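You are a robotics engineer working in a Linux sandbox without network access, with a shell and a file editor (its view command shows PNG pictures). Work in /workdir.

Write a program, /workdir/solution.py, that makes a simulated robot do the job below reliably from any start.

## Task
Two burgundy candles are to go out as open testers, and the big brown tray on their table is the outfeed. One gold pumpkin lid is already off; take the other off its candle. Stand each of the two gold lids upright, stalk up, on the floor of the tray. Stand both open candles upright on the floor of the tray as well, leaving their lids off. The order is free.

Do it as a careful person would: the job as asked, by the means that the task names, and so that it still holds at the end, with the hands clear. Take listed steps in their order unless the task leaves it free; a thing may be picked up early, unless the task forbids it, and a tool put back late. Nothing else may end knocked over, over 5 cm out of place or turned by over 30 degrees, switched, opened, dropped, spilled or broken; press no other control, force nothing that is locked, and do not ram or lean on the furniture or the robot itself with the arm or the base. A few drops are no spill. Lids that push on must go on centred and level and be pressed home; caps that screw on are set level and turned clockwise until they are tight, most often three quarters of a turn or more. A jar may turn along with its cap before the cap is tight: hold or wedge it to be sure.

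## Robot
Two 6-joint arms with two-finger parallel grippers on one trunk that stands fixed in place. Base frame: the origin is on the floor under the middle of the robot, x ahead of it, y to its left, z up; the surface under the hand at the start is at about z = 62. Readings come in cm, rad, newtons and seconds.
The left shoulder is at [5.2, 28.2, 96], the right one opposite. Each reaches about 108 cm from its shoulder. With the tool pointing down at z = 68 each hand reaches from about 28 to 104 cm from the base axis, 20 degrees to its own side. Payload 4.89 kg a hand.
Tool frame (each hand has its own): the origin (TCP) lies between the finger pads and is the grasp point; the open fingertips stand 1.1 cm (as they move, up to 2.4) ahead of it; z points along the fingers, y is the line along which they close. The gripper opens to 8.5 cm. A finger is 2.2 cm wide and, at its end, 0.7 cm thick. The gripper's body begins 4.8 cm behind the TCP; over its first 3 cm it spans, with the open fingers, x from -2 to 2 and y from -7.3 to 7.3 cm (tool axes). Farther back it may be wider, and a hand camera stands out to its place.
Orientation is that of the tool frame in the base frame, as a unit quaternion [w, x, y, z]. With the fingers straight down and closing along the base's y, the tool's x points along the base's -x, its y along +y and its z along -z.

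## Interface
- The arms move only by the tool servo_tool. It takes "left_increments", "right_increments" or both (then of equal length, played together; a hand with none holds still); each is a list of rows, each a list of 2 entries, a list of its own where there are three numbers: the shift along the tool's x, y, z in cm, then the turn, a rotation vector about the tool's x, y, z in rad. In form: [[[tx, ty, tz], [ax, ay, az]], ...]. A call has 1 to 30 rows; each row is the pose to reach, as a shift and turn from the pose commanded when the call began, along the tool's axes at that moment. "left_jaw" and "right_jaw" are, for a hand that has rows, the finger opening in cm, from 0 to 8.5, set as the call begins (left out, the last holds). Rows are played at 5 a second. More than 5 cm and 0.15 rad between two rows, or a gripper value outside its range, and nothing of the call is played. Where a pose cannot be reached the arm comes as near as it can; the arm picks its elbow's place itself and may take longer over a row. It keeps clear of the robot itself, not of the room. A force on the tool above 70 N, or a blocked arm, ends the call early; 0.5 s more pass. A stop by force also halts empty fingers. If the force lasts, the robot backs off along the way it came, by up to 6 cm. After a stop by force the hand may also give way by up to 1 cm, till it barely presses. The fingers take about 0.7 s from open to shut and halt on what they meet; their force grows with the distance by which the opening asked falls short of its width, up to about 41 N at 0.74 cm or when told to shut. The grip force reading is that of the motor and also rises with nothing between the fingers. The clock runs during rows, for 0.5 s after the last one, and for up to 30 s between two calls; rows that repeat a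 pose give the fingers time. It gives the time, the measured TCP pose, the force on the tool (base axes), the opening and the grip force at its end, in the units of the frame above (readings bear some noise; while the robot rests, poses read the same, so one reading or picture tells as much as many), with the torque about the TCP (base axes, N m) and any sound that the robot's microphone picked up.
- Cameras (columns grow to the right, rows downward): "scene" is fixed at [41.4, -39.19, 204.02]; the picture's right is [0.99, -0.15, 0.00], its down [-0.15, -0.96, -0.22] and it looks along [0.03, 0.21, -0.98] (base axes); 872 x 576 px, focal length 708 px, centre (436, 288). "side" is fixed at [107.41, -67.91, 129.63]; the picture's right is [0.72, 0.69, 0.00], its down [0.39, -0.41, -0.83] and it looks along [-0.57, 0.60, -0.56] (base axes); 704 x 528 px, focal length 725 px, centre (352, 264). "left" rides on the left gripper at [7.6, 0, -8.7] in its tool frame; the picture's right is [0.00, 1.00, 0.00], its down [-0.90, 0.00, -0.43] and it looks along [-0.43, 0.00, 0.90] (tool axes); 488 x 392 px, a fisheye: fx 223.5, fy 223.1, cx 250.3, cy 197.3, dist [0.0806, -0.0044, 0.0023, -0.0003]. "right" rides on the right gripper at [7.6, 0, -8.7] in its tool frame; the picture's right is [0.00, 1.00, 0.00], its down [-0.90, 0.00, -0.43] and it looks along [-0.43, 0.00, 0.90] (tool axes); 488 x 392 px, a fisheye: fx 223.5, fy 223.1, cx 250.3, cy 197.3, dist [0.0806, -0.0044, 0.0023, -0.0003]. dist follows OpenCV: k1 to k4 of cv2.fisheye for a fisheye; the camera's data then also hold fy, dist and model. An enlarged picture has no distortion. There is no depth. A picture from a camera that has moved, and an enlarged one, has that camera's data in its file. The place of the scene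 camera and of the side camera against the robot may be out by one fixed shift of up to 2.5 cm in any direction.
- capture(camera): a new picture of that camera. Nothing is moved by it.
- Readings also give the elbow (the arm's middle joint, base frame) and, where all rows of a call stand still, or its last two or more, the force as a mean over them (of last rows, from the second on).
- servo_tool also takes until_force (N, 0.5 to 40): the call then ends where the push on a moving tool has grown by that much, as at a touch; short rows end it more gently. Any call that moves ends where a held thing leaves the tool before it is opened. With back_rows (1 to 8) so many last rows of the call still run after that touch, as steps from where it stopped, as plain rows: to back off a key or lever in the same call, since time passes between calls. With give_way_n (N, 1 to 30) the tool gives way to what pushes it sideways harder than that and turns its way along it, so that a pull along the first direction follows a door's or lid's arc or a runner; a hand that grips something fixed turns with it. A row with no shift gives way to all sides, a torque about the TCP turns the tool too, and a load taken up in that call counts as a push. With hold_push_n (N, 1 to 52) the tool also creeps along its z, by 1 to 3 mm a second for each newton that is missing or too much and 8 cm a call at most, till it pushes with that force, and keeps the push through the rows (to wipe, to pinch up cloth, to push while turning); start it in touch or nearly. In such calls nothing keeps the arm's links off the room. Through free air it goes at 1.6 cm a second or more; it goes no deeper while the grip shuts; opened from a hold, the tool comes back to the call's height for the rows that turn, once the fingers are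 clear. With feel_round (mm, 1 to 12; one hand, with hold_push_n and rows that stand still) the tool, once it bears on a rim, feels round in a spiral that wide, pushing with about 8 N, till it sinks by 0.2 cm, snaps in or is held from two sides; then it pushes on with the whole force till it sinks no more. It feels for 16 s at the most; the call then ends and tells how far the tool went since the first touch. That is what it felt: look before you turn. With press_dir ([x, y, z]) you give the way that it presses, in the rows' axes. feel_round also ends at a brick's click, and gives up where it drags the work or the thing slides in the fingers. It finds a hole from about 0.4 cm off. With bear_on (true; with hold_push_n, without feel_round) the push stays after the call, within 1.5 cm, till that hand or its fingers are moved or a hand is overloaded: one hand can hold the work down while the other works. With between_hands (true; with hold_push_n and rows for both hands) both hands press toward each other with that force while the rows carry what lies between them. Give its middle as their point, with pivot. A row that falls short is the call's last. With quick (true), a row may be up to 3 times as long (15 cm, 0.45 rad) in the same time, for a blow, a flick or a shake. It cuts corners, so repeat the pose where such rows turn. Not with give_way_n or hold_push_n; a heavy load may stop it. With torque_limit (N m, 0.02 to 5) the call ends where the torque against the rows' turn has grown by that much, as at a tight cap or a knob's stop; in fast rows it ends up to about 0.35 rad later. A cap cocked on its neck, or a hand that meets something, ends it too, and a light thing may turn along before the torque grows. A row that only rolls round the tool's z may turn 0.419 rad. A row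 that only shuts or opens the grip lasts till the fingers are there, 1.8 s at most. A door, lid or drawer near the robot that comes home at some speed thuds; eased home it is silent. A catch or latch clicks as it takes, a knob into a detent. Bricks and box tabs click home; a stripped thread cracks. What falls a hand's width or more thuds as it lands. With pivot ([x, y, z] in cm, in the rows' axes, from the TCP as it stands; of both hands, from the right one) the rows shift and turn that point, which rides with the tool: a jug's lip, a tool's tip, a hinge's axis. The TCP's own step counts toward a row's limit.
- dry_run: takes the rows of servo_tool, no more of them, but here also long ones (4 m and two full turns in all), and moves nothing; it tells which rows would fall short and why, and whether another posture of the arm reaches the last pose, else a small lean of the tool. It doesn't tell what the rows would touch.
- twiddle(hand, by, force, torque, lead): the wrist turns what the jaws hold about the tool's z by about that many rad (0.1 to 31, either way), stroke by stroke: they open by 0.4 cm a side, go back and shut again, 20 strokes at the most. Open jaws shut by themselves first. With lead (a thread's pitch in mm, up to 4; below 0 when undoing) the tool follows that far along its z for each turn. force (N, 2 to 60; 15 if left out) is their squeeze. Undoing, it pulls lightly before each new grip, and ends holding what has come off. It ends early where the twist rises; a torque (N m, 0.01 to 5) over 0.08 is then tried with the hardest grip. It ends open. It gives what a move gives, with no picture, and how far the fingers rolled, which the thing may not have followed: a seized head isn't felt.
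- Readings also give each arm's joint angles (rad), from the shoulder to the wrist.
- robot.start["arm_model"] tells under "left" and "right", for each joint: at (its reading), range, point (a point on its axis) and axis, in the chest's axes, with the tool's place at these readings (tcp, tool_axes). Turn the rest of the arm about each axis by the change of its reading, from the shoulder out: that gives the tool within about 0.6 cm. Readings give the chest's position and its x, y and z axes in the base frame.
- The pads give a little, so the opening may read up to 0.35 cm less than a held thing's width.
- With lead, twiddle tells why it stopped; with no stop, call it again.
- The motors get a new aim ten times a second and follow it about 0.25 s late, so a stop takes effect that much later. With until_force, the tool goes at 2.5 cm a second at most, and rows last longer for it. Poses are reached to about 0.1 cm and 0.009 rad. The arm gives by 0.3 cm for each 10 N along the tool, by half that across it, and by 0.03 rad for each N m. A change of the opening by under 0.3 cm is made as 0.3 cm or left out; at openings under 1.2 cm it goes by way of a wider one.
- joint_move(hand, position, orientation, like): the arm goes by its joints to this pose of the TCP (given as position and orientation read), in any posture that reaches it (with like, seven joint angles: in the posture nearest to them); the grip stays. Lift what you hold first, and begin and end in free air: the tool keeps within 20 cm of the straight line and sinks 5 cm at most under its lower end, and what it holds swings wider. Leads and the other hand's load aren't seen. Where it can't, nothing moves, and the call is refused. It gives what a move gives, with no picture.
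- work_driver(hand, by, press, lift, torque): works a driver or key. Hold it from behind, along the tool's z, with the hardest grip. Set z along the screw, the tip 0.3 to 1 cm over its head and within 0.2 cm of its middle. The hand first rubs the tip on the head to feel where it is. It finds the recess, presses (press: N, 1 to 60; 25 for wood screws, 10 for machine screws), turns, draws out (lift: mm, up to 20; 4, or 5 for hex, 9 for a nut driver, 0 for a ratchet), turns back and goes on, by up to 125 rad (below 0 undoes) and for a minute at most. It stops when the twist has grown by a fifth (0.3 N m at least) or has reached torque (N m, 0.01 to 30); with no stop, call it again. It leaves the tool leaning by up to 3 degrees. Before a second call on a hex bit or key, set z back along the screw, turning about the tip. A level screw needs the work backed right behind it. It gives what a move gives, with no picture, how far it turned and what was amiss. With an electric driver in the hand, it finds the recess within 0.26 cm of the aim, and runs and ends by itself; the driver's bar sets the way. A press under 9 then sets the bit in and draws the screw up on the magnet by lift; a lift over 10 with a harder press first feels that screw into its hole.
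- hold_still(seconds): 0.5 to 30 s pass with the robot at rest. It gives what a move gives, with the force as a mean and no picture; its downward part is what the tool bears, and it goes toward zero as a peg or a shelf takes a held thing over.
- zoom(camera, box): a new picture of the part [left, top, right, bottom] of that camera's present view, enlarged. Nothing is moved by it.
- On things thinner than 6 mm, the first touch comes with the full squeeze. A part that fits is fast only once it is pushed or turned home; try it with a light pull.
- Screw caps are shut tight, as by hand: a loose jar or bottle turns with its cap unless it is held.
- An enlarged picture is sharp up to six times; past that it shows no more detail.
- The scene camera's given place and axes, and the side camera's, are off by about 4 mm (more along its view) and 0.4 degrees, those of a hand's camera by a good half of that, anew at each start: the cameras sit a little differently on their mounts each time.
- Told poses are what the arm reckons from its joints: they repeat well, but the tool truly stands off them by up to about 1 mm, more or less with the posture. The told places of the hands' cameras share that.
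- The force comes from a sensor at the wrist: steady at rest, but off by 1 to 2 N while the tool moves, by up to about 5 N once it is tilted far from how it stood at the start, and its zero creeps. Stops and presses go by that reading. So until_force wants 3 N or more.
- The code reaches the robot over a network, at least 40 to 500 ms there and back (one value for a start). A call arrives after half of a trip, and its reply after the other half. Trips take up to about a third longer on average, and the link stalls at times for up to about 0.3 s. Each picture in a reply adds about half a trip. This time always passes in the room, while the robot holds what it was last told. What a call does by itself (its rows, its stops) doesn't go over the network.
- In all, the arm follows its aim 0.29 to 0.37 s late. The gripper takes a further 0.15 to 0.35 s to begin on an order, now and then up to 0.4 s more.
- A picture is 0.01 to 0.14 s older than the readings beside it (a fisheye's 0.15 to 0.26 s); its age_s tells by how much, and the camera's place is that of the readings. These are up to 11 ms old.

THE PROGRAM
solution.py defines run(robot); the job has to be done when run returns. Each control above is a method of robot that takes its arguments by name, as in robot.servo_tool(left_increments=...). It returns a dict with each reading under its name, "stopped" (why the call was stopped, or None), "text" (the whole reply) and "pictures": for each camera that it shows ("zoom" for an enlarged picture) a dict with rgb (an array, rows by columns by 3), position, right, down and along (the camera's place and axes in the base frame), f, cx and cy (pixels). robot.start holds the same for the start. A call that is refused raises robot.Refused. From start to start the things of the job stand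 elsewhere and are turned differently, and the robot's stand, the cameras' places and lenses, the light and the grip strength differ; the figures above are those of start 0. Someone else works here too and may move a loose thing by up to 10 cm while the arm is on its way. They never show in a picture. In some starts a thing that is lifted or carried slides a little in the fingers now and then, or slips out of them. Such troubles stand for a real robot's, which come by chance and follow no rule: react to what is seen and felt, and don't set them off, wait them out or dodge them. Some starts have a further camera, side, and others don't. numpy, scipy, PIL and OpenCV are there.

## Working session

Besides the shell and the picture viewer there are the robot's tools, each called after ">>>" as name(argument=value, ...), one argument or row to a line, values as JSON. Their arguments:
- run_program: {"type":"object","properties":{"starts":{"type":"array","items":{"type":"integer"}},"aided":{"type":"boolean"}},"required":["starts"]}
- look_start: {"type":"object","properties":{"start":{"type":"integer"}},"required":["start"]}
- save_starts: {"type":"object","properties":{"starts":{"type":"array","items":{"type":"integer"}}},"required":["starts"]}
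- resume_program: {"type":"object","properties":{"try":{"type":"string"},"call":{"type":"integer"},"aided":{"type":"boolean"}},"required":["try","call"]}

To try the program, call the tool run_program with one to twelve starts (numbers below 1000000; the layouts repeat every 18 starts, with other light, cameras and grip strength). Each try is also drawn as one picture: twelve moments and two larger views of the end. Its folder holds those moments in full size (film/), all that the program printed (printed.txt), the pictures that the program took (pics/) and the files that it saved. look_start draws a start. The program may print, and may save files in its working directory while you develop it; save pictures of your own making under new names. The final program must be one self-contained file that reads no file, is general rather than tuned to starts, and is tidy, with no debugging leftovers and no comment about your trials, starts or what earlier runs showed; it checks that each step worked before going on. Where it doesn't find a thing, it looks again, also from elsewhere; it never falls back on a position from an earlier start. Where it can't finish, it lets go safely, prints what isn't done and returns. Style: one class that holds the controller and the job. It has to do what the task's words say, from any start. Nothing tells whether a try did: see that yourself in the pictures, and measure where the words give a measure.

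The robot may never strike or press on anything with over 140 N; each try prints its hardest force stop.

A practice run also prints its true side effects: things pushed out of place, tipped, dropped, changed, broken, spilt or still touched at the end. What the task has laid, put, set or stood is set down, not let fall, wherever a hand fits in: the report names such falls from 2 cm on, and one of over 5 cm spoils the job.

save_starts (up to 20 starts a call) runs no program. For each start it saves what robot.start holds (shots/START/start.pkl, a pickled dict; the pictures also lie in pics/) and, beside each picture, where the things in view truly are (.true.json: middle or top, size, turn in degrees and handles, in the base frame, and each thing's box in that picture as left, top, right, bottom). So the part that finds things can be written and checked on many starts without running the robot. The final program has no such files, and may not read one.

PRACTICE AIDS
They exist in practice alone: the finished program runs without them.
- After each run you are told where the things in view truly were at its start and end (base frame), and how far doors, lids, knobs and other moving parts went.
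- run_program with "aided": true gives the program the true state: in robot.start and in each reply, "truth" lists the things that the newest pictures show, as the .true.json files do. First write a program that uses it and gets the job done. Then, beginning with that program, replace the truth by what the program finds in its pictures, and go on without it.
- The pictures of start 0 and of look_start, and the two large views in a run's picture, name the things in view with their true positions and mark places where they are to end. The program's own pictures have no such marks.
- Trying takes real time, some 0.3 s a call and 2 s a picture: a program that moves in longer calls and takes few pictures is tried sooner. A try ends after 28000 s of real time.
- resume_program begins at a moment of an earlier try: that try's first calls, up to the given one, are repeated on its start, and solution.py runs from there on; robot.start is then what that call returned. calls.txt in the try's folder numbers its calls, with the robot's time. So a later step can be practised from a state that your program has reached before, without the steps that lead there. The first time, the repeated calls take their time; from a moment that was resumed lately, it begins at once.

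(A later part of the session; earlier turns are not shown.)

>>> run_program(
  starts=[41,45,46,52],
  aided=true,
)

```text
start 41: the program ran to its end; ended at 345 s after 146 calls; force stops 0; side effects: none; picture: runs/011_start41/film.png
truly, at the start (base frame, cm): gold pumpkin lid middle [50.0, 39.8, 65.5], turned -180.0 degrees; upper left wreath tray top [52.4, -20.0, 62.4], turned 43.0 degrees; burgundy candle middle [74.9, 43.5, 65.9], turned 175.0 degrees; gold pumpkin lid middle [74.9, 43.5, 73.4], turned 175.0 degrees; burgundy candle middle [31.7, 26.5, 65.9], turned 144.0 degrees; kraft wreath tray middle [52.5, -19.9, 67.2], turned 44.0 degrees
truly, at the end (base frame, cm): gold pumpkin lid middle [64.0, -20.4, 65.9], turned -179.0 degrees; upper left wreath tray top [52.4, -20.0, 62.4], turned 43.0 degrees; burgundy candle middle [41.1, -20.2, 66.3], turned 180.0 degrees; gold pumpkin lid middle [52.8, -8.8, 65.9], turned 176.0 degrees; burgundy candle middle [52.1, -31.5, 66.3], turned 118.0 degrees
DROP wall 1.1 call 18 [([50.0, 39.8, 65.5], 0, ''), ([59.6, -0.4, 76.0], 0, '')]
Setback: the candle did not come to stand at the expected height.
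Done: both lids and both open candles stand in the tray.

start 45: the program ran to its end; ended at 299 s after 147 calls; force stops 0; side effects: none; picture: runs/011_start45/film.png
truly, at the start (base frame, cm): gold pumpkin lid middle [55.0, 30.7, 65.5], turned 180.0 degrees; upper left wreath tray top [68.0, -38.3, 62.4], turned 158.0 degrees; burgundy candle middle [71.6, 22.3, 65.9], turned -104.0 degrees; gold pumpkin lid middle [71.6, 22.3, 73.4], turned -104.0 degrees; burgundy candle middle [59.7, 0.9, 65.9], turned -29.0 degrees; kraft wreath tray middle [67.9, -38.2, 67.2], turned 159.0 degrees
truly, at the end (base frame, cm): gold pumpkin lid middle [62.9, -27.9, 65.9], turned 170.0 degrees; upper left wreath tray top [68.0, -38.3, 62.4], turned 158.0 degrees; burgundy candle middle [77.9, -34.0, 66.3], turned -106.0 degrees; gold pumpkin lid middle [72.0, -48.9, 65.9], turned 114.0 degrees; burgundy candle middle [56.9, -43.0, 66.3], turned -35.0 degrees
DROP candle 1.9 call 18 [([55.0, 30.7, 65.5], 0, ''), ([70.2, -3.9, 64.6], 130, '')]
Setback: a move was stopped (stopped in row 5 (right hand): the held thing left the tool; the commanded pose is now the measured one).
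Done: both lids and both open candles stand in the tray.

start 46: the program ran to its end; ended at 371 s after 164 calls; force stops 0; side effects: gilt candle/cap was dropped, not set down; burgundy candle was let fall 5 cm into its place; picture: runs/011_start46/film.png
truly, at the start (base frame, cm): gold pumpkin lid middle [46.4, 25.0, 65.5], turned 180.0 degrees; upper left wreath tray top [51.3, -41.3, 62.4], turned -14.0 degrees; burgundy candle middle [74.3, 28.0, 65.9], turned 8.0 degrees; gold pumpkin lid middle [74.3, 28.0, 73.4], turned 8.0 degrees; burgundy candle middle [63.8, 1.5, 65.9], turned -178.0 degrees; kraft wreath tray middle [51.4, -41.3, 67.2], turned -13.0 degrees
truly, at the end (base frame, cm): gold pumpkin lid middle [57.0, -51.6, 65.9], turned 160.0 degrees; upper left wreath tray top [51.3, -41.3, 62.4], turned -14.0 degrees; burgundy candle middle [44.9, -32.0, 66.3], turned -55.0 degrees; gold pumpkin lid middle [61.6, 11.0, 64.7], turned -158.0 degrees; burgundy candle middle [60.4, -35.9, 66.3], turned 170.0 degrees
DROP candle 3.7 call 17 [([46.4, 25.0, 65.5], 0, ''), ([61.6, 11.0, 64.7], 133, '')]
Setback: a move was stopped (stopped in row 6 (right hand): the held thing left the tool; the commanded pose is now the measured one).
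Setback: the candle is not in the fingers.
Not done: 1 of the two lids could not be stood in the tray.

start 52: the program ran to its end; ended at 354 s after 167 calls; force stops 0; side effects: gilt candle/cap was dropped, not set down; gold pumpkin lid was let fall 11 cm into its place; picture: runs/011_start52/film.png
truly, at the start (base frame, cm): gold pumpkin lid middle [43.9, 35.0, 65.5], turned 180.0 degrees; upper left wreath tray top [69.0, -26.6, 62.4], turned 154.0 degrees; burgundy candle middle [67.5, 22.8, 65.9], turned -138.0 degrees; gold pumpkin lid middle [67.5, 22.8, 73.4], turned -138.0 degrees; burgundy candle middle [35.9, 19.1, 65.9], turned 39.0 degrees; kraft wreath tray middle [68.9, -26.5, 67.2], turned 155.0 degrees
truly, at the end (base frame, cm): gold pumpkin lid middle [57.7, -30.7, 65.9], turned 179.0 degrees; upper left wreath tray top [68.9, -26.6, 62.4], turned 154.0 degrees; burgundy candle middle [65.1, -16.5, 66.3], turned -148.0 degrees; gold pumpkin lid middle [72.9, -0.2, 68.1], turned 175.0 degrees; burgundy candle middle [72.0, -37.5, 66.3], turned 36.0 degrees
DROP candle 5.8 call 18 [([43.9, 35.0, 65.5], 0, ''), ([72.9, -0.2, 68.1], 47, '')]
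Setback: the lid is not where it was seen.
Setback: the lid is not where it was seen.
Setback: the lid is not where it was seen.
Setback: the lid is not where it was seen.
Setback: a move was stopped (stopped in row 5 (right hand): the held thing left the tool; the commanded pose is now the measured one).
Not done: 1 of the two lids could not be stood in the tray.
```

```bash
cd /workdir && cut -c1-230 runs/011_start45/log.txt | sed -n '22,95p'
```

```text
17 servo_tool take_station>move t=32.1 l[55.83, 37.91, 129.97] F[0.3, -0.3, -0.1] w8.51 g0.0
18 capture 
19 capture survey>look
20 capture survey>look
# fit_tray [67.7, -38.49, 1.2] fit 0.73
# fit_tray [67.74, -38.59, 1.2] fit 0.73
# fit_fallen 2 pics [70.24, -6.92, 1.48] fit 0.47
21 servo_tool survey>take_station>move t=37.4 l[69.88, 9.91, 121.99] F[-0.3, 0.3, 0.9] w8.51 g0.1 r[70.02, -55.97, 122.04] F[-0.2, 0.6, -0.3] w8.51 g0.0
22 capture survey>look
23 capture survey>look
# fit_tray [67.5, -38.29, 1.2] fit 0.80
# fit_tray [67.54, -38.39, 1.19] fit 0.80
# fit_tray [67.47, -38.37, 1.2] fit 0.80
# fit_tray [67.54, -38.39, 1.2] fit 0.80
# fit_fallen 4 pics [70.0, -6.28, 1.59] fit 0.66
24 servo_tool survey>take_station>move t=45.4 l[43.93, 51.99, 123.87] F[0.2, -0.3, -0.1] w8.51 g0.0 r[43.94, -14.04, 123.89] F[0.3, -0.3, -1.0] w8.51 g0.0
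25 capture survey>look
26 capture survey>look
# fit_tray [67.5, -38.29, 1.2] fit 0.80
# fit_tray [67.54, -38.39, 1.19] fit 0.80
# fit_tray [67.47, -38.37, 1.2] fit 0.80
# fit_tray [67.54, -38.39, 1.2] fit 0.80
# fit_tray [67.42, -38.34, 1.2] fit 0.80
# fit_tray [67.52, -38.44, 1.2] fit 0.80
# fit_fallen 6 pics [70.0, -6.52, 1.59] fit 0.70
27 servo_tool survey>take_station>move t=53.0 l[56.0, 37.97, 130.03] F[-1.5, 0.8, -0.3] w8.51 g0.1 r[56.06, -37.96, 130.13] F[-0.5, 0.5, -0.8] w8.51 g0.0
# survey tray [67.54, -38.39, 1.2] lid[55.0, 30.5]@62.0 fallen lid[70.0, -6.5]@62.0 candle[59.5, 1.0]@62.0 candle[71.5, 22.0]@62.0 spots 184
# next_transfer fallen lid[70.0, -6.5] right side1 yaw1 pitch0 roll30 -> [38.0, -1.0] yaw10 qNone cost3
28 servo_tool approach>move t=58.5 r[69.84, -2.88, 84.0] F[1.4, -0.1, 0.0] w6.52 g0.1
29 capture approach>sight>look
# fit_fallen 1 pics [70.4, -6.4, 1.59] fit 0.79
30 servo_tool approach>move t=60.3 r[70.25, -2.83, 75.39] F[1.3, 0.1, -0.1] w6.52 g0.2 <g d[-0.0, -1.1, -10.8] tilt130>
31 capture approach>sight>look
# fit_fallen 1 pics [70.4, -6.2, 1.57] fit 0.67
32 servo_tool pick>move t=61.8 r[70.33, -2.53, 75.42] F[1.3, 0.0, 0.0] w6.52 g0.0 <g d[-0.1, -1.4, -10.8] tilt130>
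33 hold_still pick>weight t=63.0
34 servo_tool pick>feel_down t=67.4 r[70.35, -2.55, 68.34] F[1.7, -0.1, -0.8] w6.52 g0.1 <g d[-0.1, -1.4, -3.7] tilt130>
35 servo_tool pick>set_jaw t=69.6 r[70.36, -2.52, 68.6] F[1.11, 0.48, 4.06] w3.92 g23.8 <g d[-0.1, -0.8, -4.0] tilt130>
36 servo_tool pick>move_to_height>move t=71.1 r[70.33, -2.59, 69.55] F[1.4, 0.0, -1.1] w3.92 g23.9 <g d[-0.0, -0.8, -4.0] tilt130>
37 hold_still pick>weight t=72.3 r[70.33, -2.59, 69.54] F[1.34, 0.03, -1.26] w3.92 g23.8 <g d[-0.0, -0.8, -3.9] tilt130>
38 servo_tool carry>move_to_height>move t=74.7 r[70.3, -2.62, 84.97] F[1.2, 0.2, -1.3] w3.89 g22.2 <g d[0.0, -0.7, -4.2] tilt126>
39 servo_tool carry>move t=79.5 r[38.28, -2.57, 84.91] F[-3.2, 2.1, 0.6] w3.89 g22.1 <g d[-0.7, 4.1, -0.6] tilt34>
40 servo_tool set_down>feel_down t=85.4 r[38.26, -2.6, 72.05] F[-3.2, 2.3, 1.1] w3.89 g22.0 <g d[-0.8, 4.0, -0.5] tilt34>
41 servo_tool set_down>feel_down t=90.3 r[38.3, -2.56, 68.36] F[-2.8, 2.6, 2.3] w3.89 g22.0 <g d[-0.8, 4.1, -0.6] tilt33> STOP stopped in row 21 (right hand): the force on the tool changed by as much as was asked; the
42 hold_still set_down>release>weight t=91.5 r[38.32, -2.56, 68.39] F[-2.85, 2.1, 2.27] w3.89 g21.6 <g d[-0.8, 4.1, -0.6] tilt33>
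43 servo_tool set_down>release>set_jaw t=93.5 r[38.31, -2.56, 68.39] F[-2.97, 1.57, 1.27] w6.55 g0.3 <g d[-0.6, 3.1, -1.0] tilt24>
44 servo_tool set_down>release>set_jaw t=95.5 r[38.31, -2.55, 68.39] F[-2.97, 1.5, 1.02] w8.51 g0.1 <g d[-0.3, 2.4, -1.4] tilt19>
45 servo_tool set_down>release>move t=98.0 r[39.84, -11.23, 68.33] F[-3.4, 2.0, 1.3] w8.51 g0.1 <g d[-1.7, 10.0, -2.8] tilt0>
46 servo_tool set_down>release>move_to_height>move t=100.4 r[39.91, -11.31, 84.03] F[-3.1, 2.0, 0.8] w8.51 g0.1
# next_transfer lid[55.0, 30.5] right side1 yaw10 pitch0 roll0 -> [63.0, -28.0] yaw0 q(1, 1) cost1
47 servo_tool approach>move t=104.8 r[54.89, 30.58, 83.94] F[0.2, 0.1, -0.3] w4.0 g0.0
48 capture approach>sight>look
# locate lid@62.0 [55.1, 30.7] fit 0.64
# locate lid@69.8 [53.3, 32.0] fit 0.19
49 servo_tool approach>move t=106.8 r[55.14, 30.65, 73.06] F[0.0, 0.0, 0.1] w4.0 g0.0 <g d[-0.1, 0.1, -7.6] tilt0>
50 capture approach>sight>look
# locate lid@62.0 [55.2, 30.8] fit 0.69
# locate lid@69.8 [52.1, 32.7] fit 0.14
51 servo_tool pick>move t=108.5 r[55.22, 30.82, 73.07] F[0.2, 0.0, -1.0] w4.0 g0.1 <g d[-0.2, -0.1, -7.6] tilt0>
52 hold_still pick>weight t=109.8
53 servo_tool pick>feel_down t=113.0 r[55.22, 30.83, 68.58] F[0.2, 0.4, -0.2] w4.0 g0.1 <g d[-0.2, -0.1, -3.1] tilt0>
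54 servo_tool pick>set_jaw t=114.9 r[55.21, 30.82, 68.59] F[-0.01, 0.21, -0.17] w1.6 g23.6 <g d[-0.2, -0.1, -3.1] tilt0>
55 servo_tool pick>move_to_height>move t=116.5 r[55.19, 30.83, 69.82] F[-0.3, 0.0, -1.4] w1.6 g23.5 <g d[-0.2, -0.1, -3.0] tilt0>
56 hold_still pick>weight t=117.9 r[55.19, 30.82, 69.8] F[-0.19, -0.2, -1.32] w1.6 g23.9 <g d[-0.2, -0.1, -3.1] tilt0>
57 servo_tool carry>move_to_height>move t=120.0 r[55.18, 30.84, 83.11] F[-0.1, 0.0, -1.2] w1.6 g23.9 <g d[-0.2, -0.0, -3.1] tilt0>
58 servo_tool carry>move t=126.0 r[62.78, -28.14, 83.06] F[-0.7, 0.3, -1.1] w1.6 g23.6 <g d[-0.2, 0.0, -3.7] tilt0>
59 capture tray_has_moved>look
60 capture tray_has_moved>look
# fit_tray [67.74, -38.59, 1.2] fit 0.64
# tray_has_moved False
61 servo_tool set_down>feel_down t=132.2 r[63.05, -27.97, 70.62] F[-0.1, 0.9, -0.5] w1.6 g23.4 <g d[-0.1, -0.0, -3.6] tilt1>
62 servo_tool set_down>feel_down t=134.4 r[63.07, -27.94, 69.55] F[0.0, -0.1, 0.8] w1.6 g23.3 <g d[-0.2, 0.0, -3.6] tilt0> STOP stopped in row 8 (right hand): the force on the tool changed by as much as was asked; the 
63 hold_still set_down>release>weight t=135.6 r[63.08, -27.95, 69.56] F[0.01, -0.19, 0.24] w1.6 g23.6 <g d[-0.2, 0.1, -3.7] tilt0>
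64 servo_tool set_down>release>set_jaw t=137.6 r[63.08, -27.94, 69.56] F[-0.06, -0.06, -0.21] w4.0 g0.0 <g d[-0.2, 0.0, -3.7] tilt0>
```

```bash
cd /workdir && grep -n "^#" runs/011_start46/log.txt | grep -v "locate\|fit_tray\|tray_has" | cut -c1-230; grep -n "STOP\|HEARD" runs/011_start46/log.txt | cut -c1-300
```

```text
6:# survey tray [50.91, -41.83, 1.33] lid[46.5, 24.5]@62.0 lid[74.0, 27.5]@69.8 candle[63.5, 1.0]@62.0 candle[74.0, 27.5]@62.0 spots 97
27:# fit_fallen 2 pics [60.4, 10.48, 3.97] fit 0.52
35:# fit_fallen 4 pics [60.4, 10.6, 3.69] fit 0.66
45:# fit_fallen 6 pics [60.12, 10.6, 4.05] fit 0.68
47:# survey tray [50.9, -41.95, 1.34] lid[46.5, 24.5]@62.0 fallen lid[60.1, 10.6]@62.0 candle[63.5, 1.0]@62.0 candle[74.5, 27.5]@62.0 spots 118
48:# next_transfer fallen lid[60.1, 10.6] left side-1 yaw-38 pitch0 roll-30 -> [41.0, -1.0] yaw-10 qNone cost3
51:# fit_fallen 1 pics [59.24, 9.96, 3.77] fit 0.49
52:# next_transfer fallen lid[59.2, 10.0] right side-1 yaw-54 pitch0 roll-30 -> [41.0, -1.0] yaw0 qNone cost4
56:# fit_fallen 1 pics [58.52, 11.2, 2.74] fit 0.49
57:# next_transfer fallen lid[58.5, 11.2] right side1 yaw67 pitch0 roll30 -> [41.0, 2.0] yaw10 qNone cost3
60:# fit_fallen 1 pics [59.12, 10.2, 3.52] fit 0.48
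61:# next_transfer fallen lid[59.1, 10.2] left side-1 yaw-68 pitch0 roll-30 -> [41.0, -1.0] yaw-10 qNone cost4
65:# fit_fallen 1 pics [59.24, 10.6, 4.47] fit 0.53
66:# next_transfer lid[46.5, 24.5] right side1 yaw0 pitch0 roll0 -> [56.8, -51.6] yaw0 q(-1, -1) cost1
89:# fit_fallen 2 pics [59.12, 10.28, 0.11] fit 0.67
97:# fit_fallen 4 pics [60.4, 10.48, 3.66] fit 0.65
107:# fit_fallen 6 pics [60.12, 10.6, 3.97] fit 0.67
109:# survey tray [50.96, -41.93, 1.34] lid[46.5, 24.5]@62.0 fallen lid[60.1, 10.6]@62.0 candle[63.5, 1.0]@62.0 candle[74.5, 27.5]@62.0 spots 119
110:# next_transfer lid[46.5, 24.5] right side1 yaw20 pitch0 roll0 -> [56.9, -51.6] yaw0 q(-1, -1) cost1
140:# next_transfer candle[63.5, 1.0] right side-1 yaw20 pitch0 roll-0 -> [60.6, -36.0] yaw0 q(1, -1) cost0
168:# next_transfer candle[74.5, 27.5] left side-1 yaw0 pitch0 roll-0 -> [45.0, -32.3] yaw-40 q(1, 1) cost1
196:# fit_fallen 2 pics [60.28, 10.72, 3.73] fit 0.52
204:# fit_fallen 4 pics [60.4, 10.72, 3.61] fit 0.67
214:# fit_fallen 6 pics [60.12, 10.76, 4.0] fit 0.67
216:# survey tray [50.99, -41.87, 1.34] lid[57.0, -53.0]@62.4S fallen lid[60.1, 10.8]@62.0 candle[40.5, -37.5]@62.4 candle[60.0, -36.0]@62.4S spots 128
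217:# next_transfer candle[40.5, -37.5] left side1 yaw-50 pitch0 roll0 -> [45.0, -32.3] yaw-60 q(1, 1) cost1
246:# next_transfer none
253:# fit_fallen 2 pics [60.28, 10.6, 3.76] fit 0.55
261:# fit_fallen 4 pics [60.4, 10.72, 3.66] fit 0.68
271:# fit_fallen 6 pics [60.12, 10.76, 4.02] fit 0.68
273:# survey tray [50.93, -41.89, 1.34] lid[57.0, -53.0]@62.4S fallen lid[60.1, 10.8]@62.0 candle[44.5, -32.5]@62.4S candle[60.0, -36.5]@62.4S spots 127
274:# next_transfer none
15:10 servo_tool pick>set_jaw t=18.2 l[74.64, 27.78, 76.52] F[-0.39, 1.14, 2.73] w1.6 g41.7 <b d[-0.3, 0.1, -10.6] tilt0> <g d[-0.3, 0.0, -3.0] tilt1> HEARD pop
82:48 servo_tool carry>move_to_height>move t=114.0 r[46.33, 24.57, 80.95] F[0.3, 0.0, 0.0] w0.0 g32.0 STOP stopped in row 6 (right hand): the held thing left the tool; the commanded pose is now the
133:76 servo_tool set_down>feel_down t=182.2 r[56.89, -51.59, 69.3] F[0.3, 0.1, 1.3] w1.6 g42.3 <g d[0.1, -0.0, -3.4] tilt0> STOP stopped in row 9 (right hand): the force on the tool changed by as much as was asked; the 
160:96 servo_tool set_down>feel_down t=222.6 r[60.6, -41.11, 70.87] F[0.4, 0.0, -4.8] w0.6 g41.7 <b d[-0.2, 5.1, -4.5] tilt2> STOP stopped in row 11 (right hand): the force on the tool changed by as much as was asked; the
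188:118 servo_tool set_down>feel_down t=266.9 l[41.66, -36.24, 81.2] F[-0.1, -0.3, 0.3] w0.0 g32.0 STOP stopped in row 12 (left hand): the force on the tool changed by as much as was asked; the 
238:147 servo_tool set_down>feel_down t=333.2 l[49.48, -29.76, 70.9] F[-0.3, 0.1, -4.1] w0.53 g40.4 <b d[-4.6, -2.2, -4.5] tilt2> STOP stopped in row 11 (left hand): the force on the tool changed by as much as was asked; the 
```

```bash
cd /workdir && cut -c1-260 runs/011_start46/log.txt | sed -n '168,192p;217,245p'; echo; cut -c1-260 runs/011_start46/log.txt | sed -n '76,84p'
```

```text
# next_transfer candle[74.5, 27.5] left side-1 yaw0 pitch0 roll-0 -> [45.0, -32.3] yaw-40 q(1, 1) cost1
103 servo_tool take_station>move t=236.2 r[56.1, -37.83, 129.98] F[0.3, -0.2, 0.0] w8.52 g0.0
104 servo_tool approach>move t=241.0 l[74.45, 22.38, 84.0] F[-0.1, 0.3, 1.0] w3.0 g0.0
105 capture approach>sight>look
# locate candle@62.0 [74.4, 27.6] fit 0.88
106 servo_tool approach>move t=242.9 l[74.34, 22.47, 75.04] F[0.1, -0.2, 0.8] w3.0 g0.1 <b d[-0.0, 5.4, -9.1] tilt0>
107 capture approach>sight>look
# locate candle@62.0 [74.5, 27.7] fit 0.81
108 servo_tool pick>move t=244.6 l[74.54, 22.57, 75.06] F[0.1, 0.6, 0.5] w3.0 g0.0 <b d[-0.2, 5.3, -9.2] tilt0>
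109 hold_still pick>weight t=245.9
110 servo_tool pick>feel_down t=249.1 l[74.51, 22.59, 70.49] F[-0.2, 0.1, 0.6] w3.0 g0.0 <b d[-0.2, 5.3, -4.6] tilt0>
111 servo_tool pick>set_jaw t=251.3 l[74.51, 22.58, 70.47] F[0.32, 0.11, 0.64] w0.29 g37.5 <b d[0.5, 4.9, -4.5] tilt1>
112 servo_tool pick>move_to_height>move t=253.0 l[74.49, 22.59, 71.63] F[-0.4, 0.2, -6.1] w0.29 g37.5 <b d[0.4, 4.9, -4.5] tilt1>
113 hold_still pick>weight t=254.2 l[74.51, 22.57, 71.66] F[-0.14, -0.1, -5.82] w0.29 g37.5 <b d[0.4, 4.9, -4.5] tilt1>
114 servo_tool carry>move_to_height>move t=256.7 l[74.44, 22.54, 85.99] F[-0.6, 0.3, -6.0] w0.29 g37.7 <b d[0.5, 5.0, -4.5] tilt1>
115 servo_tool carry>move t=263.4 l[41.72, -36.18, 85.75] F[0.1, 0.3, -5.4] w0.36 g38.6 <b d[3.1, 3.1, -6.2] tilt7>
116 capture tray_has_moved>look
117 capture tray_has_moved>look
# fit_tray [50.96, -41.73, 1.34] fit 0.71
# tray_has_moved False
118 servo_tool set_down>feel_down t=266.9 l[41.66, -36.24, 81.2] F[-0.1, -0.3, 0.3] w0.0 g32.0 STOP stopped in row 12 (left hand): the force on the tool changed by as much as was asked; the 
119 servo_tool clear_hands>move_to_height>move t=268.4 l[41.73, -36.24, 83.83] F[-0.2, 0.1, 0.3] w0.0 g31.2
120 servo_tool survey>take_station>move t=275.2 l[55.68, 35.01, 128.4] F[-0.2, 0.2, 0.4] w8.52 g0.1
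121 servo_tool survey>take_station>move t=276.9 l[55.99, 37.99, 130.09] F[-0.4, -0.4, 0.4] w8.52 g0.0
122 capture survey>look
# next_transfer candle[40.5, -37.5] left side1 yaw-50 pitch0 roll0 -> [45.0, -32.3] yaw-60 q(1, 1) cost1
131 servo_tool approach>move t=304.9 l[44.75, -32.51, 85.0] F[-0.6, -0.3, 0.7] w3.04 g0.1
132 servo_tool approach>move t=306.5 l[44.4, -34.24, 84.04] F[0.0, 0.3, 0.6] w3.04 g0.0
133 capture approach>sight>look
# locate candle@62.4 [40.5, -37.2] fit 0.87
134 servo_tool approach>move t=308.4 l[44.4, -33.94, 75.38] F[-0.2, -0.4, 0.4] w3.04 g0.0 <b d[-3.6, -3.0, -9.1] tilt0>
135 capture approach>sight>look
# locate candle@62.4 [40.5, -37.2] fit 0.76
136 servo_tool pick>move t=310.1 l[44.4, -33.95, 75.39] F[-0.3, -0.1, 0.8] w3.04 g0.0 <b d[-3.6, -2.9, -9.1] tilt0>
137 hold_still pick>weight t=311.3
138 servo_tool pick>feel_down t=314.6 l[44.49, -33.93, 70.92] F[-0.3, 0.1, 1.2] w3.04 g0.1 <b d[-3.7, -3.0, -4.6] tilt0>
139 servo_tool pick>set_jaw t=316.8 l[44.47, -33.88, 70.91] F[1.16, 0.44, 0.77] w0.53 g40.5 <b d[-4.0, -2.9, -4.6] tilt1>
140 servo_tool pick>move_to_height>move t=318.5 l[44.5, -33.87, 72.12] F[-0.3, 0.2, -6.0] w0.53 g39.9 <b d[-4.0, -2.9, -4.5] tilt1>
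141 hold_still pick>weight t=319.7 l[44.51, -33.85, 72.13] F[-0.18, -0.05, -5.72] w0.53 g40.5 <b d[-4.0, -3.0, -4.5] tilt1>
142 servo_tool carry>move_to_height>move t=322.0 l[44.54, -33.93, 85.96] F[0.2, -0.4, -5.6] w0.53 g40.1 <b d[-4.0, -3.0, -4.6] tilt1>
143 servo_tool carry>move t=323.4 l[49.48, -29.65, 86.02] F[0.0, 0.3, -5.4] w0.53 g40.0 <b d[-4.6, -2.2, -4.5] tilt2>
144 capture tray_has_moved>look
145 capture tray_has_moved>look
# fit_tray [50.99, -41.67, 1.34] fit 0.72
# tray_has_moved False
146 servo_tool set_down>feel_down t=330.4 l[49.5, -29.73, 72.5] F[-0.1, -0.4, -5.1] w0.53 g40.2 <b d[-4.5, -2.2, -4.5] tilt2>
147 servo_tool set_down>feel_down t=333.2 l[49.48, -29.76, 70.9] F[-0.3, 0.1, -4.1] w0.53 g40.4 <b d[-4.6, -2.2, -4.5] tilt2> STOP stopped in row 11 (left hand): the force on the tool changed by as much as was asked; the 
148 hold_still set_down>release>weight t=334.4 l[49.49, -29.77, 70.91] F[-0.46, -0.08, -4.9] w0.53 g40.4 <b d[-4.5, -2.2, -4.5] tilt2>
149 servo_tool set_down>release>move_to_height>move t=335.9 l[49.48, -29.74, 70.9] F[-0.8, 0.1, -0.1] w0.53 g40.4 <b d[-4.6, -2.3, -4.5] tilt2>
150 hold_still set_down>release>weight t=337.1 l[49.48, -29.74, 70.9] F[-0.57, 0.23, 0.32] w0.53 g40.0 <b d[-4.6, -2.3, -4.5] tilt2>
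151 servo_tool set_down>release>set_jaw t=339.7 l[49.47, -29.73, 70.9] F[-0.23, 0.0, 0.17] w3.0 g0.1 <b d[-4.6, -2.3, -4.6] tilt0>
152 servo_tool set_down>release>move_to_height>move t=341.9 l[49.38, -29.77, 83.82] F[0.3, 0.2, 0.6] w3.0 g0.0
153 capture sight>look
# locate candle@62.4 [44.63, -32.25] fit 0.87

42 servo_tool pick>move t=102.3 r[46.42, 24.58, 73.16] F[0.1, -0.2, 0.1] w4.0 g0.1 <g d[-0.0, 0.4, -7.7] tilt0>
43 hold_still pick>weight t=103.6
44 servo_tool pick>feel_down t=106.8 r[46.39, 24.61, 68.61] F[0.4, 0.0, 0.7] w4.0 g0.0 <g d[0.0, 0.4, -3.1] tilt0>
45 servo_tool pick>set_jaw t=109.2 r[46.39, 24.61, 68.62] F[0.37, 0.13, 1.01] w1.6 g41.8 <g d[0.0, -0.0, -3.1] tilt0>
46 servo_tool pick>move_to_height>move t=110.9 r[46.36, 24.58, 69.77] F[0.6, 0.1, -0.5] w1.6 g41.8 <g d[0.0, 0.0, -3.1] tilt0>
47 hold_still pick>weight t=112.2 r[46.36, 24.58, 69.78] F[0.41, 0.06, -0.44] w1.6 g41.9 <g d[0.0, 0.0, -3.1] tilt0>
48 servo_tool carry>move_to_height>move t=114.0 r[46.33, 24.57, 80.95] F[0.3, 0.0, 0.0] w0.0 g32.0 STOP stopped in row 6 (right hand): the held thing left the tool; the commanded pose is now the
49 servo_tool clear_hands>move_to_height>move t=115.4 r[46.33, 24.55, 83.96] F[0.4, -0.4, -0.3] w0.0 g31.9
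50 servo_tool survey>take_station>move t=122.3 r[56.02, -38.03, 130.02] F[0.0, 0.2, -0.1] w8.52 g0.1
```

```bash
cd /workdir && grep -n "next_transfer\|survey tray" runs/011_start41/log.txt | cut -c1-200;  grep -n "set_down\|put_back" runs/011_start41/log.txt | cut -c1-260 | sed -n '10,40p'
```

```text
6:# survey tray [52.6, -20.09, 0.76] lid[50.0, 39.5]@62.0 lid[74.5, 43.0]@69.8 candle[31.5, 26.0]@62.0 candle[74.5, 43.0]@62.0 spots 84
28:# survey tray [52.59, -20.09, 0.76] lid[59.5, -0.5]@72.5 lid[50.0, 39.5]@62.0 candle[31.5, 26.0]@62.0 candle[74.5, 43.0]@62.0 spots 75
29:# next_transfer lid[59.5, -0.5] right side1 yaw0 pitch0 roll0 -> [52.9, -8.8] yaw0 q(1, 1) cost0
56:# next_transfer lid[50.0, 39.5] left side1 yaw0 pitch0 roll0 -> [63.9, -20.4] yaw0 q(1, -1) cost0
86:# next_transfer candle[31.5, 26.0] right side1 yaw0 pitch0 roll0 -> [52.3, -31.4] yaw0 q(-1, -1) cost1
96:# next_transfer candle[31.6, 22.0] right side1 yaw0 pitch0 roll0 -> [52.3, -31.4] yaw0 q(-1, -1) cost1
131:# survey tray [52.6, -20.12, 0.76] lid[53.0, -9.0]@62.4S lid[64.0, -21.0]@62.4S candle[33.5, 27.5]@62.0 candle[74.5, 43.0]@62.0 spots 133
132:# next_transfer candle[33.5, 27.5] right side1 yaw20 pitch0 roll0 -> [52.3, -31.4] yaw0 q(-1, -1) cost1
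161:# next_transfer candle[74.5, 43.0] left side-1 yaw0 pitch0 roll-0 -> [41.3, -19.9] yaw0 q(-1, 1) cost1
191:# next_transfer none
197:# survey tray [52.59, -20.12, 0.76] lid[52.5, -9.5]@62.4S lid[64.0, -20.5]@62.4S candle[41.0, -20.5]@62.4S candle[52.5, -31.5]@62.4S spots 153
198:# next_transfer none
82:60 servo_tool set_down>release>move_to_height>move t=137.4 l[63.87, -20.43, 83.97] F[0.3, 0.6, -0.7] w4.06 g0.1
115:83 servo_tool set_down>feel_down t=191.3 r[52.37, -26.23, 75.91] F[-0.7, -0.7, -4.6] w0.39 g33.8 <b d[0.3, -2.2, -8.1] tilt33> STOP stopped in row 23 (right hand): the force on the tool changed by as much as was asked; the
116:84 servo_tool clear_hands>put_back>carry>move_to_height>move t=193.5 r[52.35, -26.23, 86.01] F[-0.3, -1.1, -6.3] w0.39 g33.6 <b d[0.4, -2.2, -8.1] tilt33>
117:85 servo_tool clear_hands>put_back>carry>move t=199.2 r[31.75, 25.63, 86.05] F[0.1, -1.5, -6.5] w0.39 g33.7 <b d[0.5, -2.1, -8.1] tilt33>
118:86 servo_tool clear_hands>put_back>set_down>feel_down t=204.9 r[31.63, 25.69, 75.52] F[-0.5, -0.5, -6.0] w0.39 g33.4 <b d[0.5, -2.2, -8.1] tilt32> STOP stopped in row 23 (right hand): the force on the tool changed by as much as was asked; the
119:87 servo_tool clear_hands>put_back>feel_down t=206.4 r[31.64, 25.69, 75.5] F[0.1, -0.7, -5.4] w0.39 g33.4 <b d[0.5, -2.3, -8.1] tilt32> STOP stopped in row 3 (right hand): the force on the tool changed by as much as was asked; the 
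120:88 hold_still clear_hands>put_back>release>weight t=207.9 r[31.65, 25.7, 75.52] F[0.14, -0.79, -5.77] w0.39 g34.1 <b d[0.5, -2.2, -8.1] tilt32>
121:89 servo_tool clear_hands>put_back>release>move_to_height>move t=209.6 r[31.64, 25.69, 75.5] F[0.1, 0.6, -0.7] w0.39 g33.5 <b d[0.5, -2.2, -8.1] tilt32>
122:90 hold_still clear_hands>put_back>release>weight t=211.1 r[31.65, 25.71, 75.49] F[0.31, 0.74, -0.17] w0.39 g33.2 <b d[0.5, -2.2, -8.1] tilt32>
123:91 servo_tool clear_hands>put_back>release>set_jaw t=213.9 r[31.64, 25.69, 75.5] F[-0.8, -0.97, -0.6] w3.0 g0.1 <b d[1.8, 1.9, -9.6] tilt0>
124:92 servo_tool clear_hands>put_back>release>move_to_height>move t=215.9 r[31.7, 25.63, 83.87] F[-1.0, -1.9, -0.3] w3.0 g0.1
152:112 servo_tool set_down>feel_down t=266.8 r[52.27, -26.35, 72.48] F[-0.7, -1.0, -4.7] w0.59 g36.7 <b d[-0.2, -5.1, -4.5] tilt1>
153:113 servo_tool set_down>feel_down t=269.8 r[52.36, -26.26, 70.89] F[-0.3, -0.7, -5.0] w0.59 g36.5 <b d[-0.2, -5.1, -4.5] tilt1> STOP stopped in row 11 (right hand): the force on the tool changed by as much as was asked; the
154:114 hold_still set_down>release>weight t=271.2 r[52.37, -26.26, 70.91] F[-0.55, -0.8, -4.93] w0.59 g36.1 <b d[-0.2, -5.1, -4.5] tilt1>
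155:115 servo_tool set_down>release>move_to_height>move t=272.8 r[52.36, -26.31, 70.88] F[-0.4, 0.2, 0.3] w0.59 g36.5 <b d[-0.2, -5.2, -4.5] tilt1>
156:116 hold_still set_down>release>weight t=274.4 r[52.35, -26.31, 70.88] F[-0.11, -0.24, 0.34] w0.59 g36.7 <b d[-0.1, -5.2, -4.5] tilt1>
157:117 servo_tool set_down>release>set_jaw t=277.0 r[52.33, -26.3, 70.89] F[-0.65, -0.42, -0.6] w3.0 g0.1 <b d[-0.2, -5.2, -4.6] tilt0>
158:118 servo_tool set_down>release>move_to_height>move t=279.4 r[52.25, -26.31, 83.83] F[-0.2, -0.4, -0.3] w3.0 g0.1
182:136 servo_tool set_down>feel_down t=323.9 l[41.36, -24.97, 72.51] F[0.1, 0.2, -5.9] w0.35 g33.4 <b d[-0.3, 4.5, -5.8] tilt5>
183:137 servo_tool set_down>feel_down t=326.0 l[41.33, -25.01, 71.78] F[-0.4, 0.0, -5.1] w0.31 g32.5 <b d[-0.3, 4.9, -5.4] tilt1> STOP stopped in row 7 (left hand): the force on the tool changed by as much as was asked; the c
184:138 hold_still set_down>release>weight t=327.5 l[41.34, -25.02, 71.81] F[-0.18, 0.13, -5.35] w0.31 g32.7 <b d[-0.3, 4.8, -5.4] tilt1>
185:139 servo_tool set_down>release>move_to_height>move t=329.2 l[41.36, -25.06, 71.77] F[0.7, -1.0, -1.9] w0.31 g32.3 <b d[-0.3, 4.9, -5.5] tilt1>
186:140 hold_still set_down>release>weight t=330.6 l[41.36, -25.05, 71.76] F[0.72, -1.25, -1.56] w0.31 g32.6 <b d[-0.4, 4.9, -5.5] tilt1>
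187:141 servo_tool set_down>release>set_jaw t=333.2 l[41.34, -25.03, 71.77] F[-0.2, 0.0, -0.71] w3.0 g0.1 <b d[-0.2, 4.8, -5.5] tilt0>
188:142 servo_tool set_down>release>move_to_height>move t=335.7 l[41.28, -24.89, 83.89] F[0.0, 0.5, -0.4] w3.0 g0.1
```

```bash
cd /workdir && grep -n "next_transfer\|survey tray\|STOP\|HEARD" runs/011_start52/log.txt | cut -c1-220; grep -n "left the tool" -B6 runs/011_start52/log.txt | cut -c1-220;  grep -n "left the tool" -B3 runs/011_start45/log.txt | cut -c1-220; grep -n "next_transfer\|survey tray" runs/011_start45/log.txt | cut -c1-220
```

```text
6:# survey tray [68.46, -27.06, 1.13] lid[44.0, 34.5]@62.0 lid[67.0, 22.5]@69.8 candle[35.5, 18.5]@62.0 candle[67.0, 22.5]@62.0 spots 150
17:12 servo_tool pick>move_to_height>move t=23.7 r[67.63, 22.55, 77.56] F[0.0, -0.4, -0.5] w1.6 g20.7 <b d[-0.1, 0.1, -11.7] tilt0> <g d[-0.1, 0.1, -3.0] tilt0> HEARD pop
37:# survey tray [68.58, -26.99, 1.13] lid[43.5, 34.5]@62.0 lid[72.0, -3.5]@62.0 candle[67.0, 22.5]@62.0 candle[35.5, 18.5]@62.0 spots 107
38:# next_transfer lid[43.5, 34.5] right side1 yaw0 pitch0 roll0 -> [57.9, -30.8] yaw0 q(-1, 1) cost0
61:41 servo_tool set_down>feel_down t=87.2 r[57.89, -30.8, 69.03] F[0.9, 0.5, 1.1] w1.6 g21.1 <g d[-0.2, 0.1, -3.1] tilt0> STOP stopped in row 10 (right hand): the force on the tool changed by as much as was asked; the
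68:# next_transfer lid[72.0, -3.5] right side1 yaw60 pitch0 roll0 -> [64.8, -16.3] yaw10 q(1, 1) cost4
86:# survey tray [68.42, -27.09, 1.13] lid[57.5, -31.5]@62.4S lid[72.0, -3.5]@62.0 candle[67.0, 22.5]@62.0 candle[35.5, 18.5]@62.0 spots 137
87:# next_transfer lid[72.0, -3.5] left side1 yaw60 pitch0 roll0 -> [64.6, -16.5] yaw0 q(1, 1) cost4
105:# survey tray [68.6, -26.9, 1.13] lid[57.0, -31.5]@62.4S lid[72.0, -3.5]@62.0 candle[67.0, 22.5]@62.0 candle[35.5, 18.5]@62.0 spots 143
106:# next_transfer lid[72.0, -3.5] right side1 yaw60 pitch0 roll0 -> [64.8, -16.2] yaw10 q(1, 1) cost6
124:# survey tray [68.5, -26.9, 1.13] lid[57.5, -31.5]@62.4S lid[72.0, -3.5]@62.0 candle[67.0, 22.5]@62.0 candle[35.5, 18.5]@62.0 spots 136
125:# next_transfer lid[72.0, -3.5] left side1 yaw60 pitch0 roll0 -> [64.7, -16.2] yaw0 q(1, 1) cost7
152:# survey tray [68.45, -26.96, 1.13] lid[57.5, -31.5]@62.4S lid[72.0, -3.5]@62.0 candle[35.5, 19.0]@62.0 candle[67.0, 22.5]@62.0 spots 224
153:# next_transfer candle[35.5, 19.0] right side1 yaw0 pitch0 roll0 -> [72.2, -37.6] yaw0 q(-1, -1) cost1
173:100 servo_tool set_down>feel_down t=224.2 r[72.2, -32.6, 71.25] F[0.0, -0.8, -4.9] w0.32 g17.0 <b d[-0.2, -4.9, -5.0] tilt0> STOP stopped in row 9 (right hand): the force on the tool changed by as much as was asked; 
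181:# next_transfer candle[67.0, 22.5] right side-1 yaw10 pitch0 roll-0 -> [64.7, -16.3] yaw0 q(1, 1) cost0
194:117 servo_tool carry>move_to_height>move t=252.7 r[68.51, 17.24, 78.93] F[-0.9, -0.5, -0.7] w0.0 g17.4 STOP stopped in row 5 (right hand): the held thing left the tool; the commanded pose is now the
219:# survey tray [68.57, -27.01, 1.12] lid[57.5, -31.5]@62.4S lid[72.0, -3.5]@62.0 candle[72.0, -38.0]@62.4S candle[67.5, 20.0]@62.0 spots 288
220:# next_transfer candle[67.5, 20.0] left side-1 yaw0 pitch0 roll-0 -> [64.8, -16.3] yaw-10 q(1, 1) cost0
228:# next_transfer candle[65.2, 24.9] left side-1 yaw0 pitch0 roll-0 -> [64.8, -16.3] yaw-10 q(1, 1) cost0
232:# next_transfer candle[63.2, 29.0] left side-1 yaw0 pitch0 roll-0 -> [64.8, -16.3] yaw-10 q(1, 1) cost0
252:151 servo_tool set_down>feel_down t=320.8 l[63.98, -21.36, 70.89] F[0.7, 0.1, -4.8] w0.53 g19.4 <b d[1.1, 4.9, -4.6] tilt1> STOP stopped in row 11 (left hand): the force on the tool changed by as much as was asked; t
260:# next_transfer none
284:# survey tray [68.6, -26.9, 1.13] lid[57.5, -31.5]@62.4S lid[72.0, -3.5]@62.0 candle[72.0, -38.0]@62.4S candle[65.0, -17.0]@62.4S spots 329
285:# next_transfer none
188-111 servo_tool pick>move t=241.6 r[68.66, 17.3, 75.05] F[-0.4, 0.1, 0.0] w3.0 g0.0 <b d[-1.2, 5.4, -9.1] tilt0>
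189-112 hold_still pick>weight t=242.9
190-113 servo_tool pick>feel_down t=246.1 r[68.53, 17.25, 70.49] F[-0.3, -0.1, -0.4] w3.0 g0.1 <b d[-1.0, 5.4, -4.6] tilt0>
191-114 servo_tool pick>set_jaw t=248.3 r[68.54, 17.23, 70.51] F[-0.21, 0.15, -0.15] w0.29 g16.7 <b d[-1.2, 4.9, -4.5] tilt1>
192-115 servo_tool pick>move_to_height>move t=249.9 r[68.5, 17.2, 71.67] F[-0.5, -0.1, -6.4] w0.36 g17.5 <b d[-1.2, 4.7, -4.8] tilt2>
193-116 hold_still pick>weight t=251.2 r[68.57, 17.23, 71.7] F[-0.23, -0.22, -6.62] w0.36 g18.0 <b d[-1.3, 4.7, -4.8] tilt2>
194:117 servo_tool carry>move_to_height>move t=252.7 r[68.51, 17.24, 78.93] F[-0.9, -0.5, -0.7] w0.0 g17.4 STOP stopped in row 5 (right hand): the held thing left the tool; the commanded pose is now the
112-74 servo_tool pick>set_jaw t=154.2 r[38.45, -1.22, 68.65] F[-0.27, 0.03, -0.09] w1.6 g23.6 <g d[-0.4, -0.1, -3.2] tilt0>
113-75 servo_tool pick>move_to_height>move t=155.7 r[38.41, -1.26, 69.75] F[-0.3, -0.2, -1.3] w1.6 g23.5 <g d[-0.3, -0.0, -3.0] tilt0>
114-76 hold_still pick>weight t=156.9 r[38.41, -1.26, 69.75] F[-0.15, -0.07, -1.38] w1.6 g23.8 <g d[-0.3, -0.0, -3.0] tilt0>
115:77 servo_tool carry>move_to_height>move t=158.5 r[38.38, -1.27, 79.87] F[-0.4, 0.7, -0.8] w0.0 g18.9 STOP stopped in row 5 (right hand): the held thing left the tool; the commanded pose is now the
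6:# survey tray [67.73, -38.62, 1.2] lid[55.0, 30.5]@62.0 lid[71.5, 22.0]@69.8 candle[59.5, 1.0]@62.0 candle[71.5, 22.0]@62.0 spots 165
48:# survey tray [67.54, -38.39, 1.2] lid[55.0, 30.5]@62.0 fallen lid[70.0, -6.5]@62.0 candle[59.5, 1.0]@62.0 candle[71.5, 22.0]@62.0 spots 184
49:# next_transfer fallen lid[70.0, -6.5] right side1 yaw1 pitch0 roll30 -> [38.0, -1.0] yaw10 qNone cost3
71:# next_transfer lid[55.0, 30.5] right side1 yaw10 pitch0 roll0 -> [63.0, -28.0] yaw0 q(1, 1) cost1
100:# next_transfer lid[38.0, -1.0] right side1 yaw0 pitch0 roll0 -> [72.1, -48.8] yaw0 q(-1, -1) cost0
122:# survey tray [67.69, -38.62, 1.2] lid[38.5, -1.0]@62.0 lid[63.0, -28.0]@62.4S candle[61.5, 8.0]@62.0 candle[71.5, 22.0]@62.0 spots 179
123:# next_transfer lid[38.5, -1.0] right side1 yaw20 pitch0 roll0 -> [72.2, -49.0] yaw0 q(-1, -1) cost1
151:# next_transfer candle[61.5, 8.0] right side1 yaw0 pitch0 roll0 -> [57.3, -43.2] yaw0 q(-1, 1) cost0
179:# next_transfer candle[71.5, 22.0] right side-1 yaw-20 pitch0 roll-0 -> [78.1, -34.1] yaw-20 q(1, -1) cost1
207:# next_transfer none
213:# survey tray [67.78, -38.52, 1.2] lid[63.0, -28.0]@62.4S lid[72.0, -49.0]@62.4S candle[56.5, -43.5]@62.4S candle[78.0, -34.5]@62.4S spots 348
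214:# next_transfer none
```

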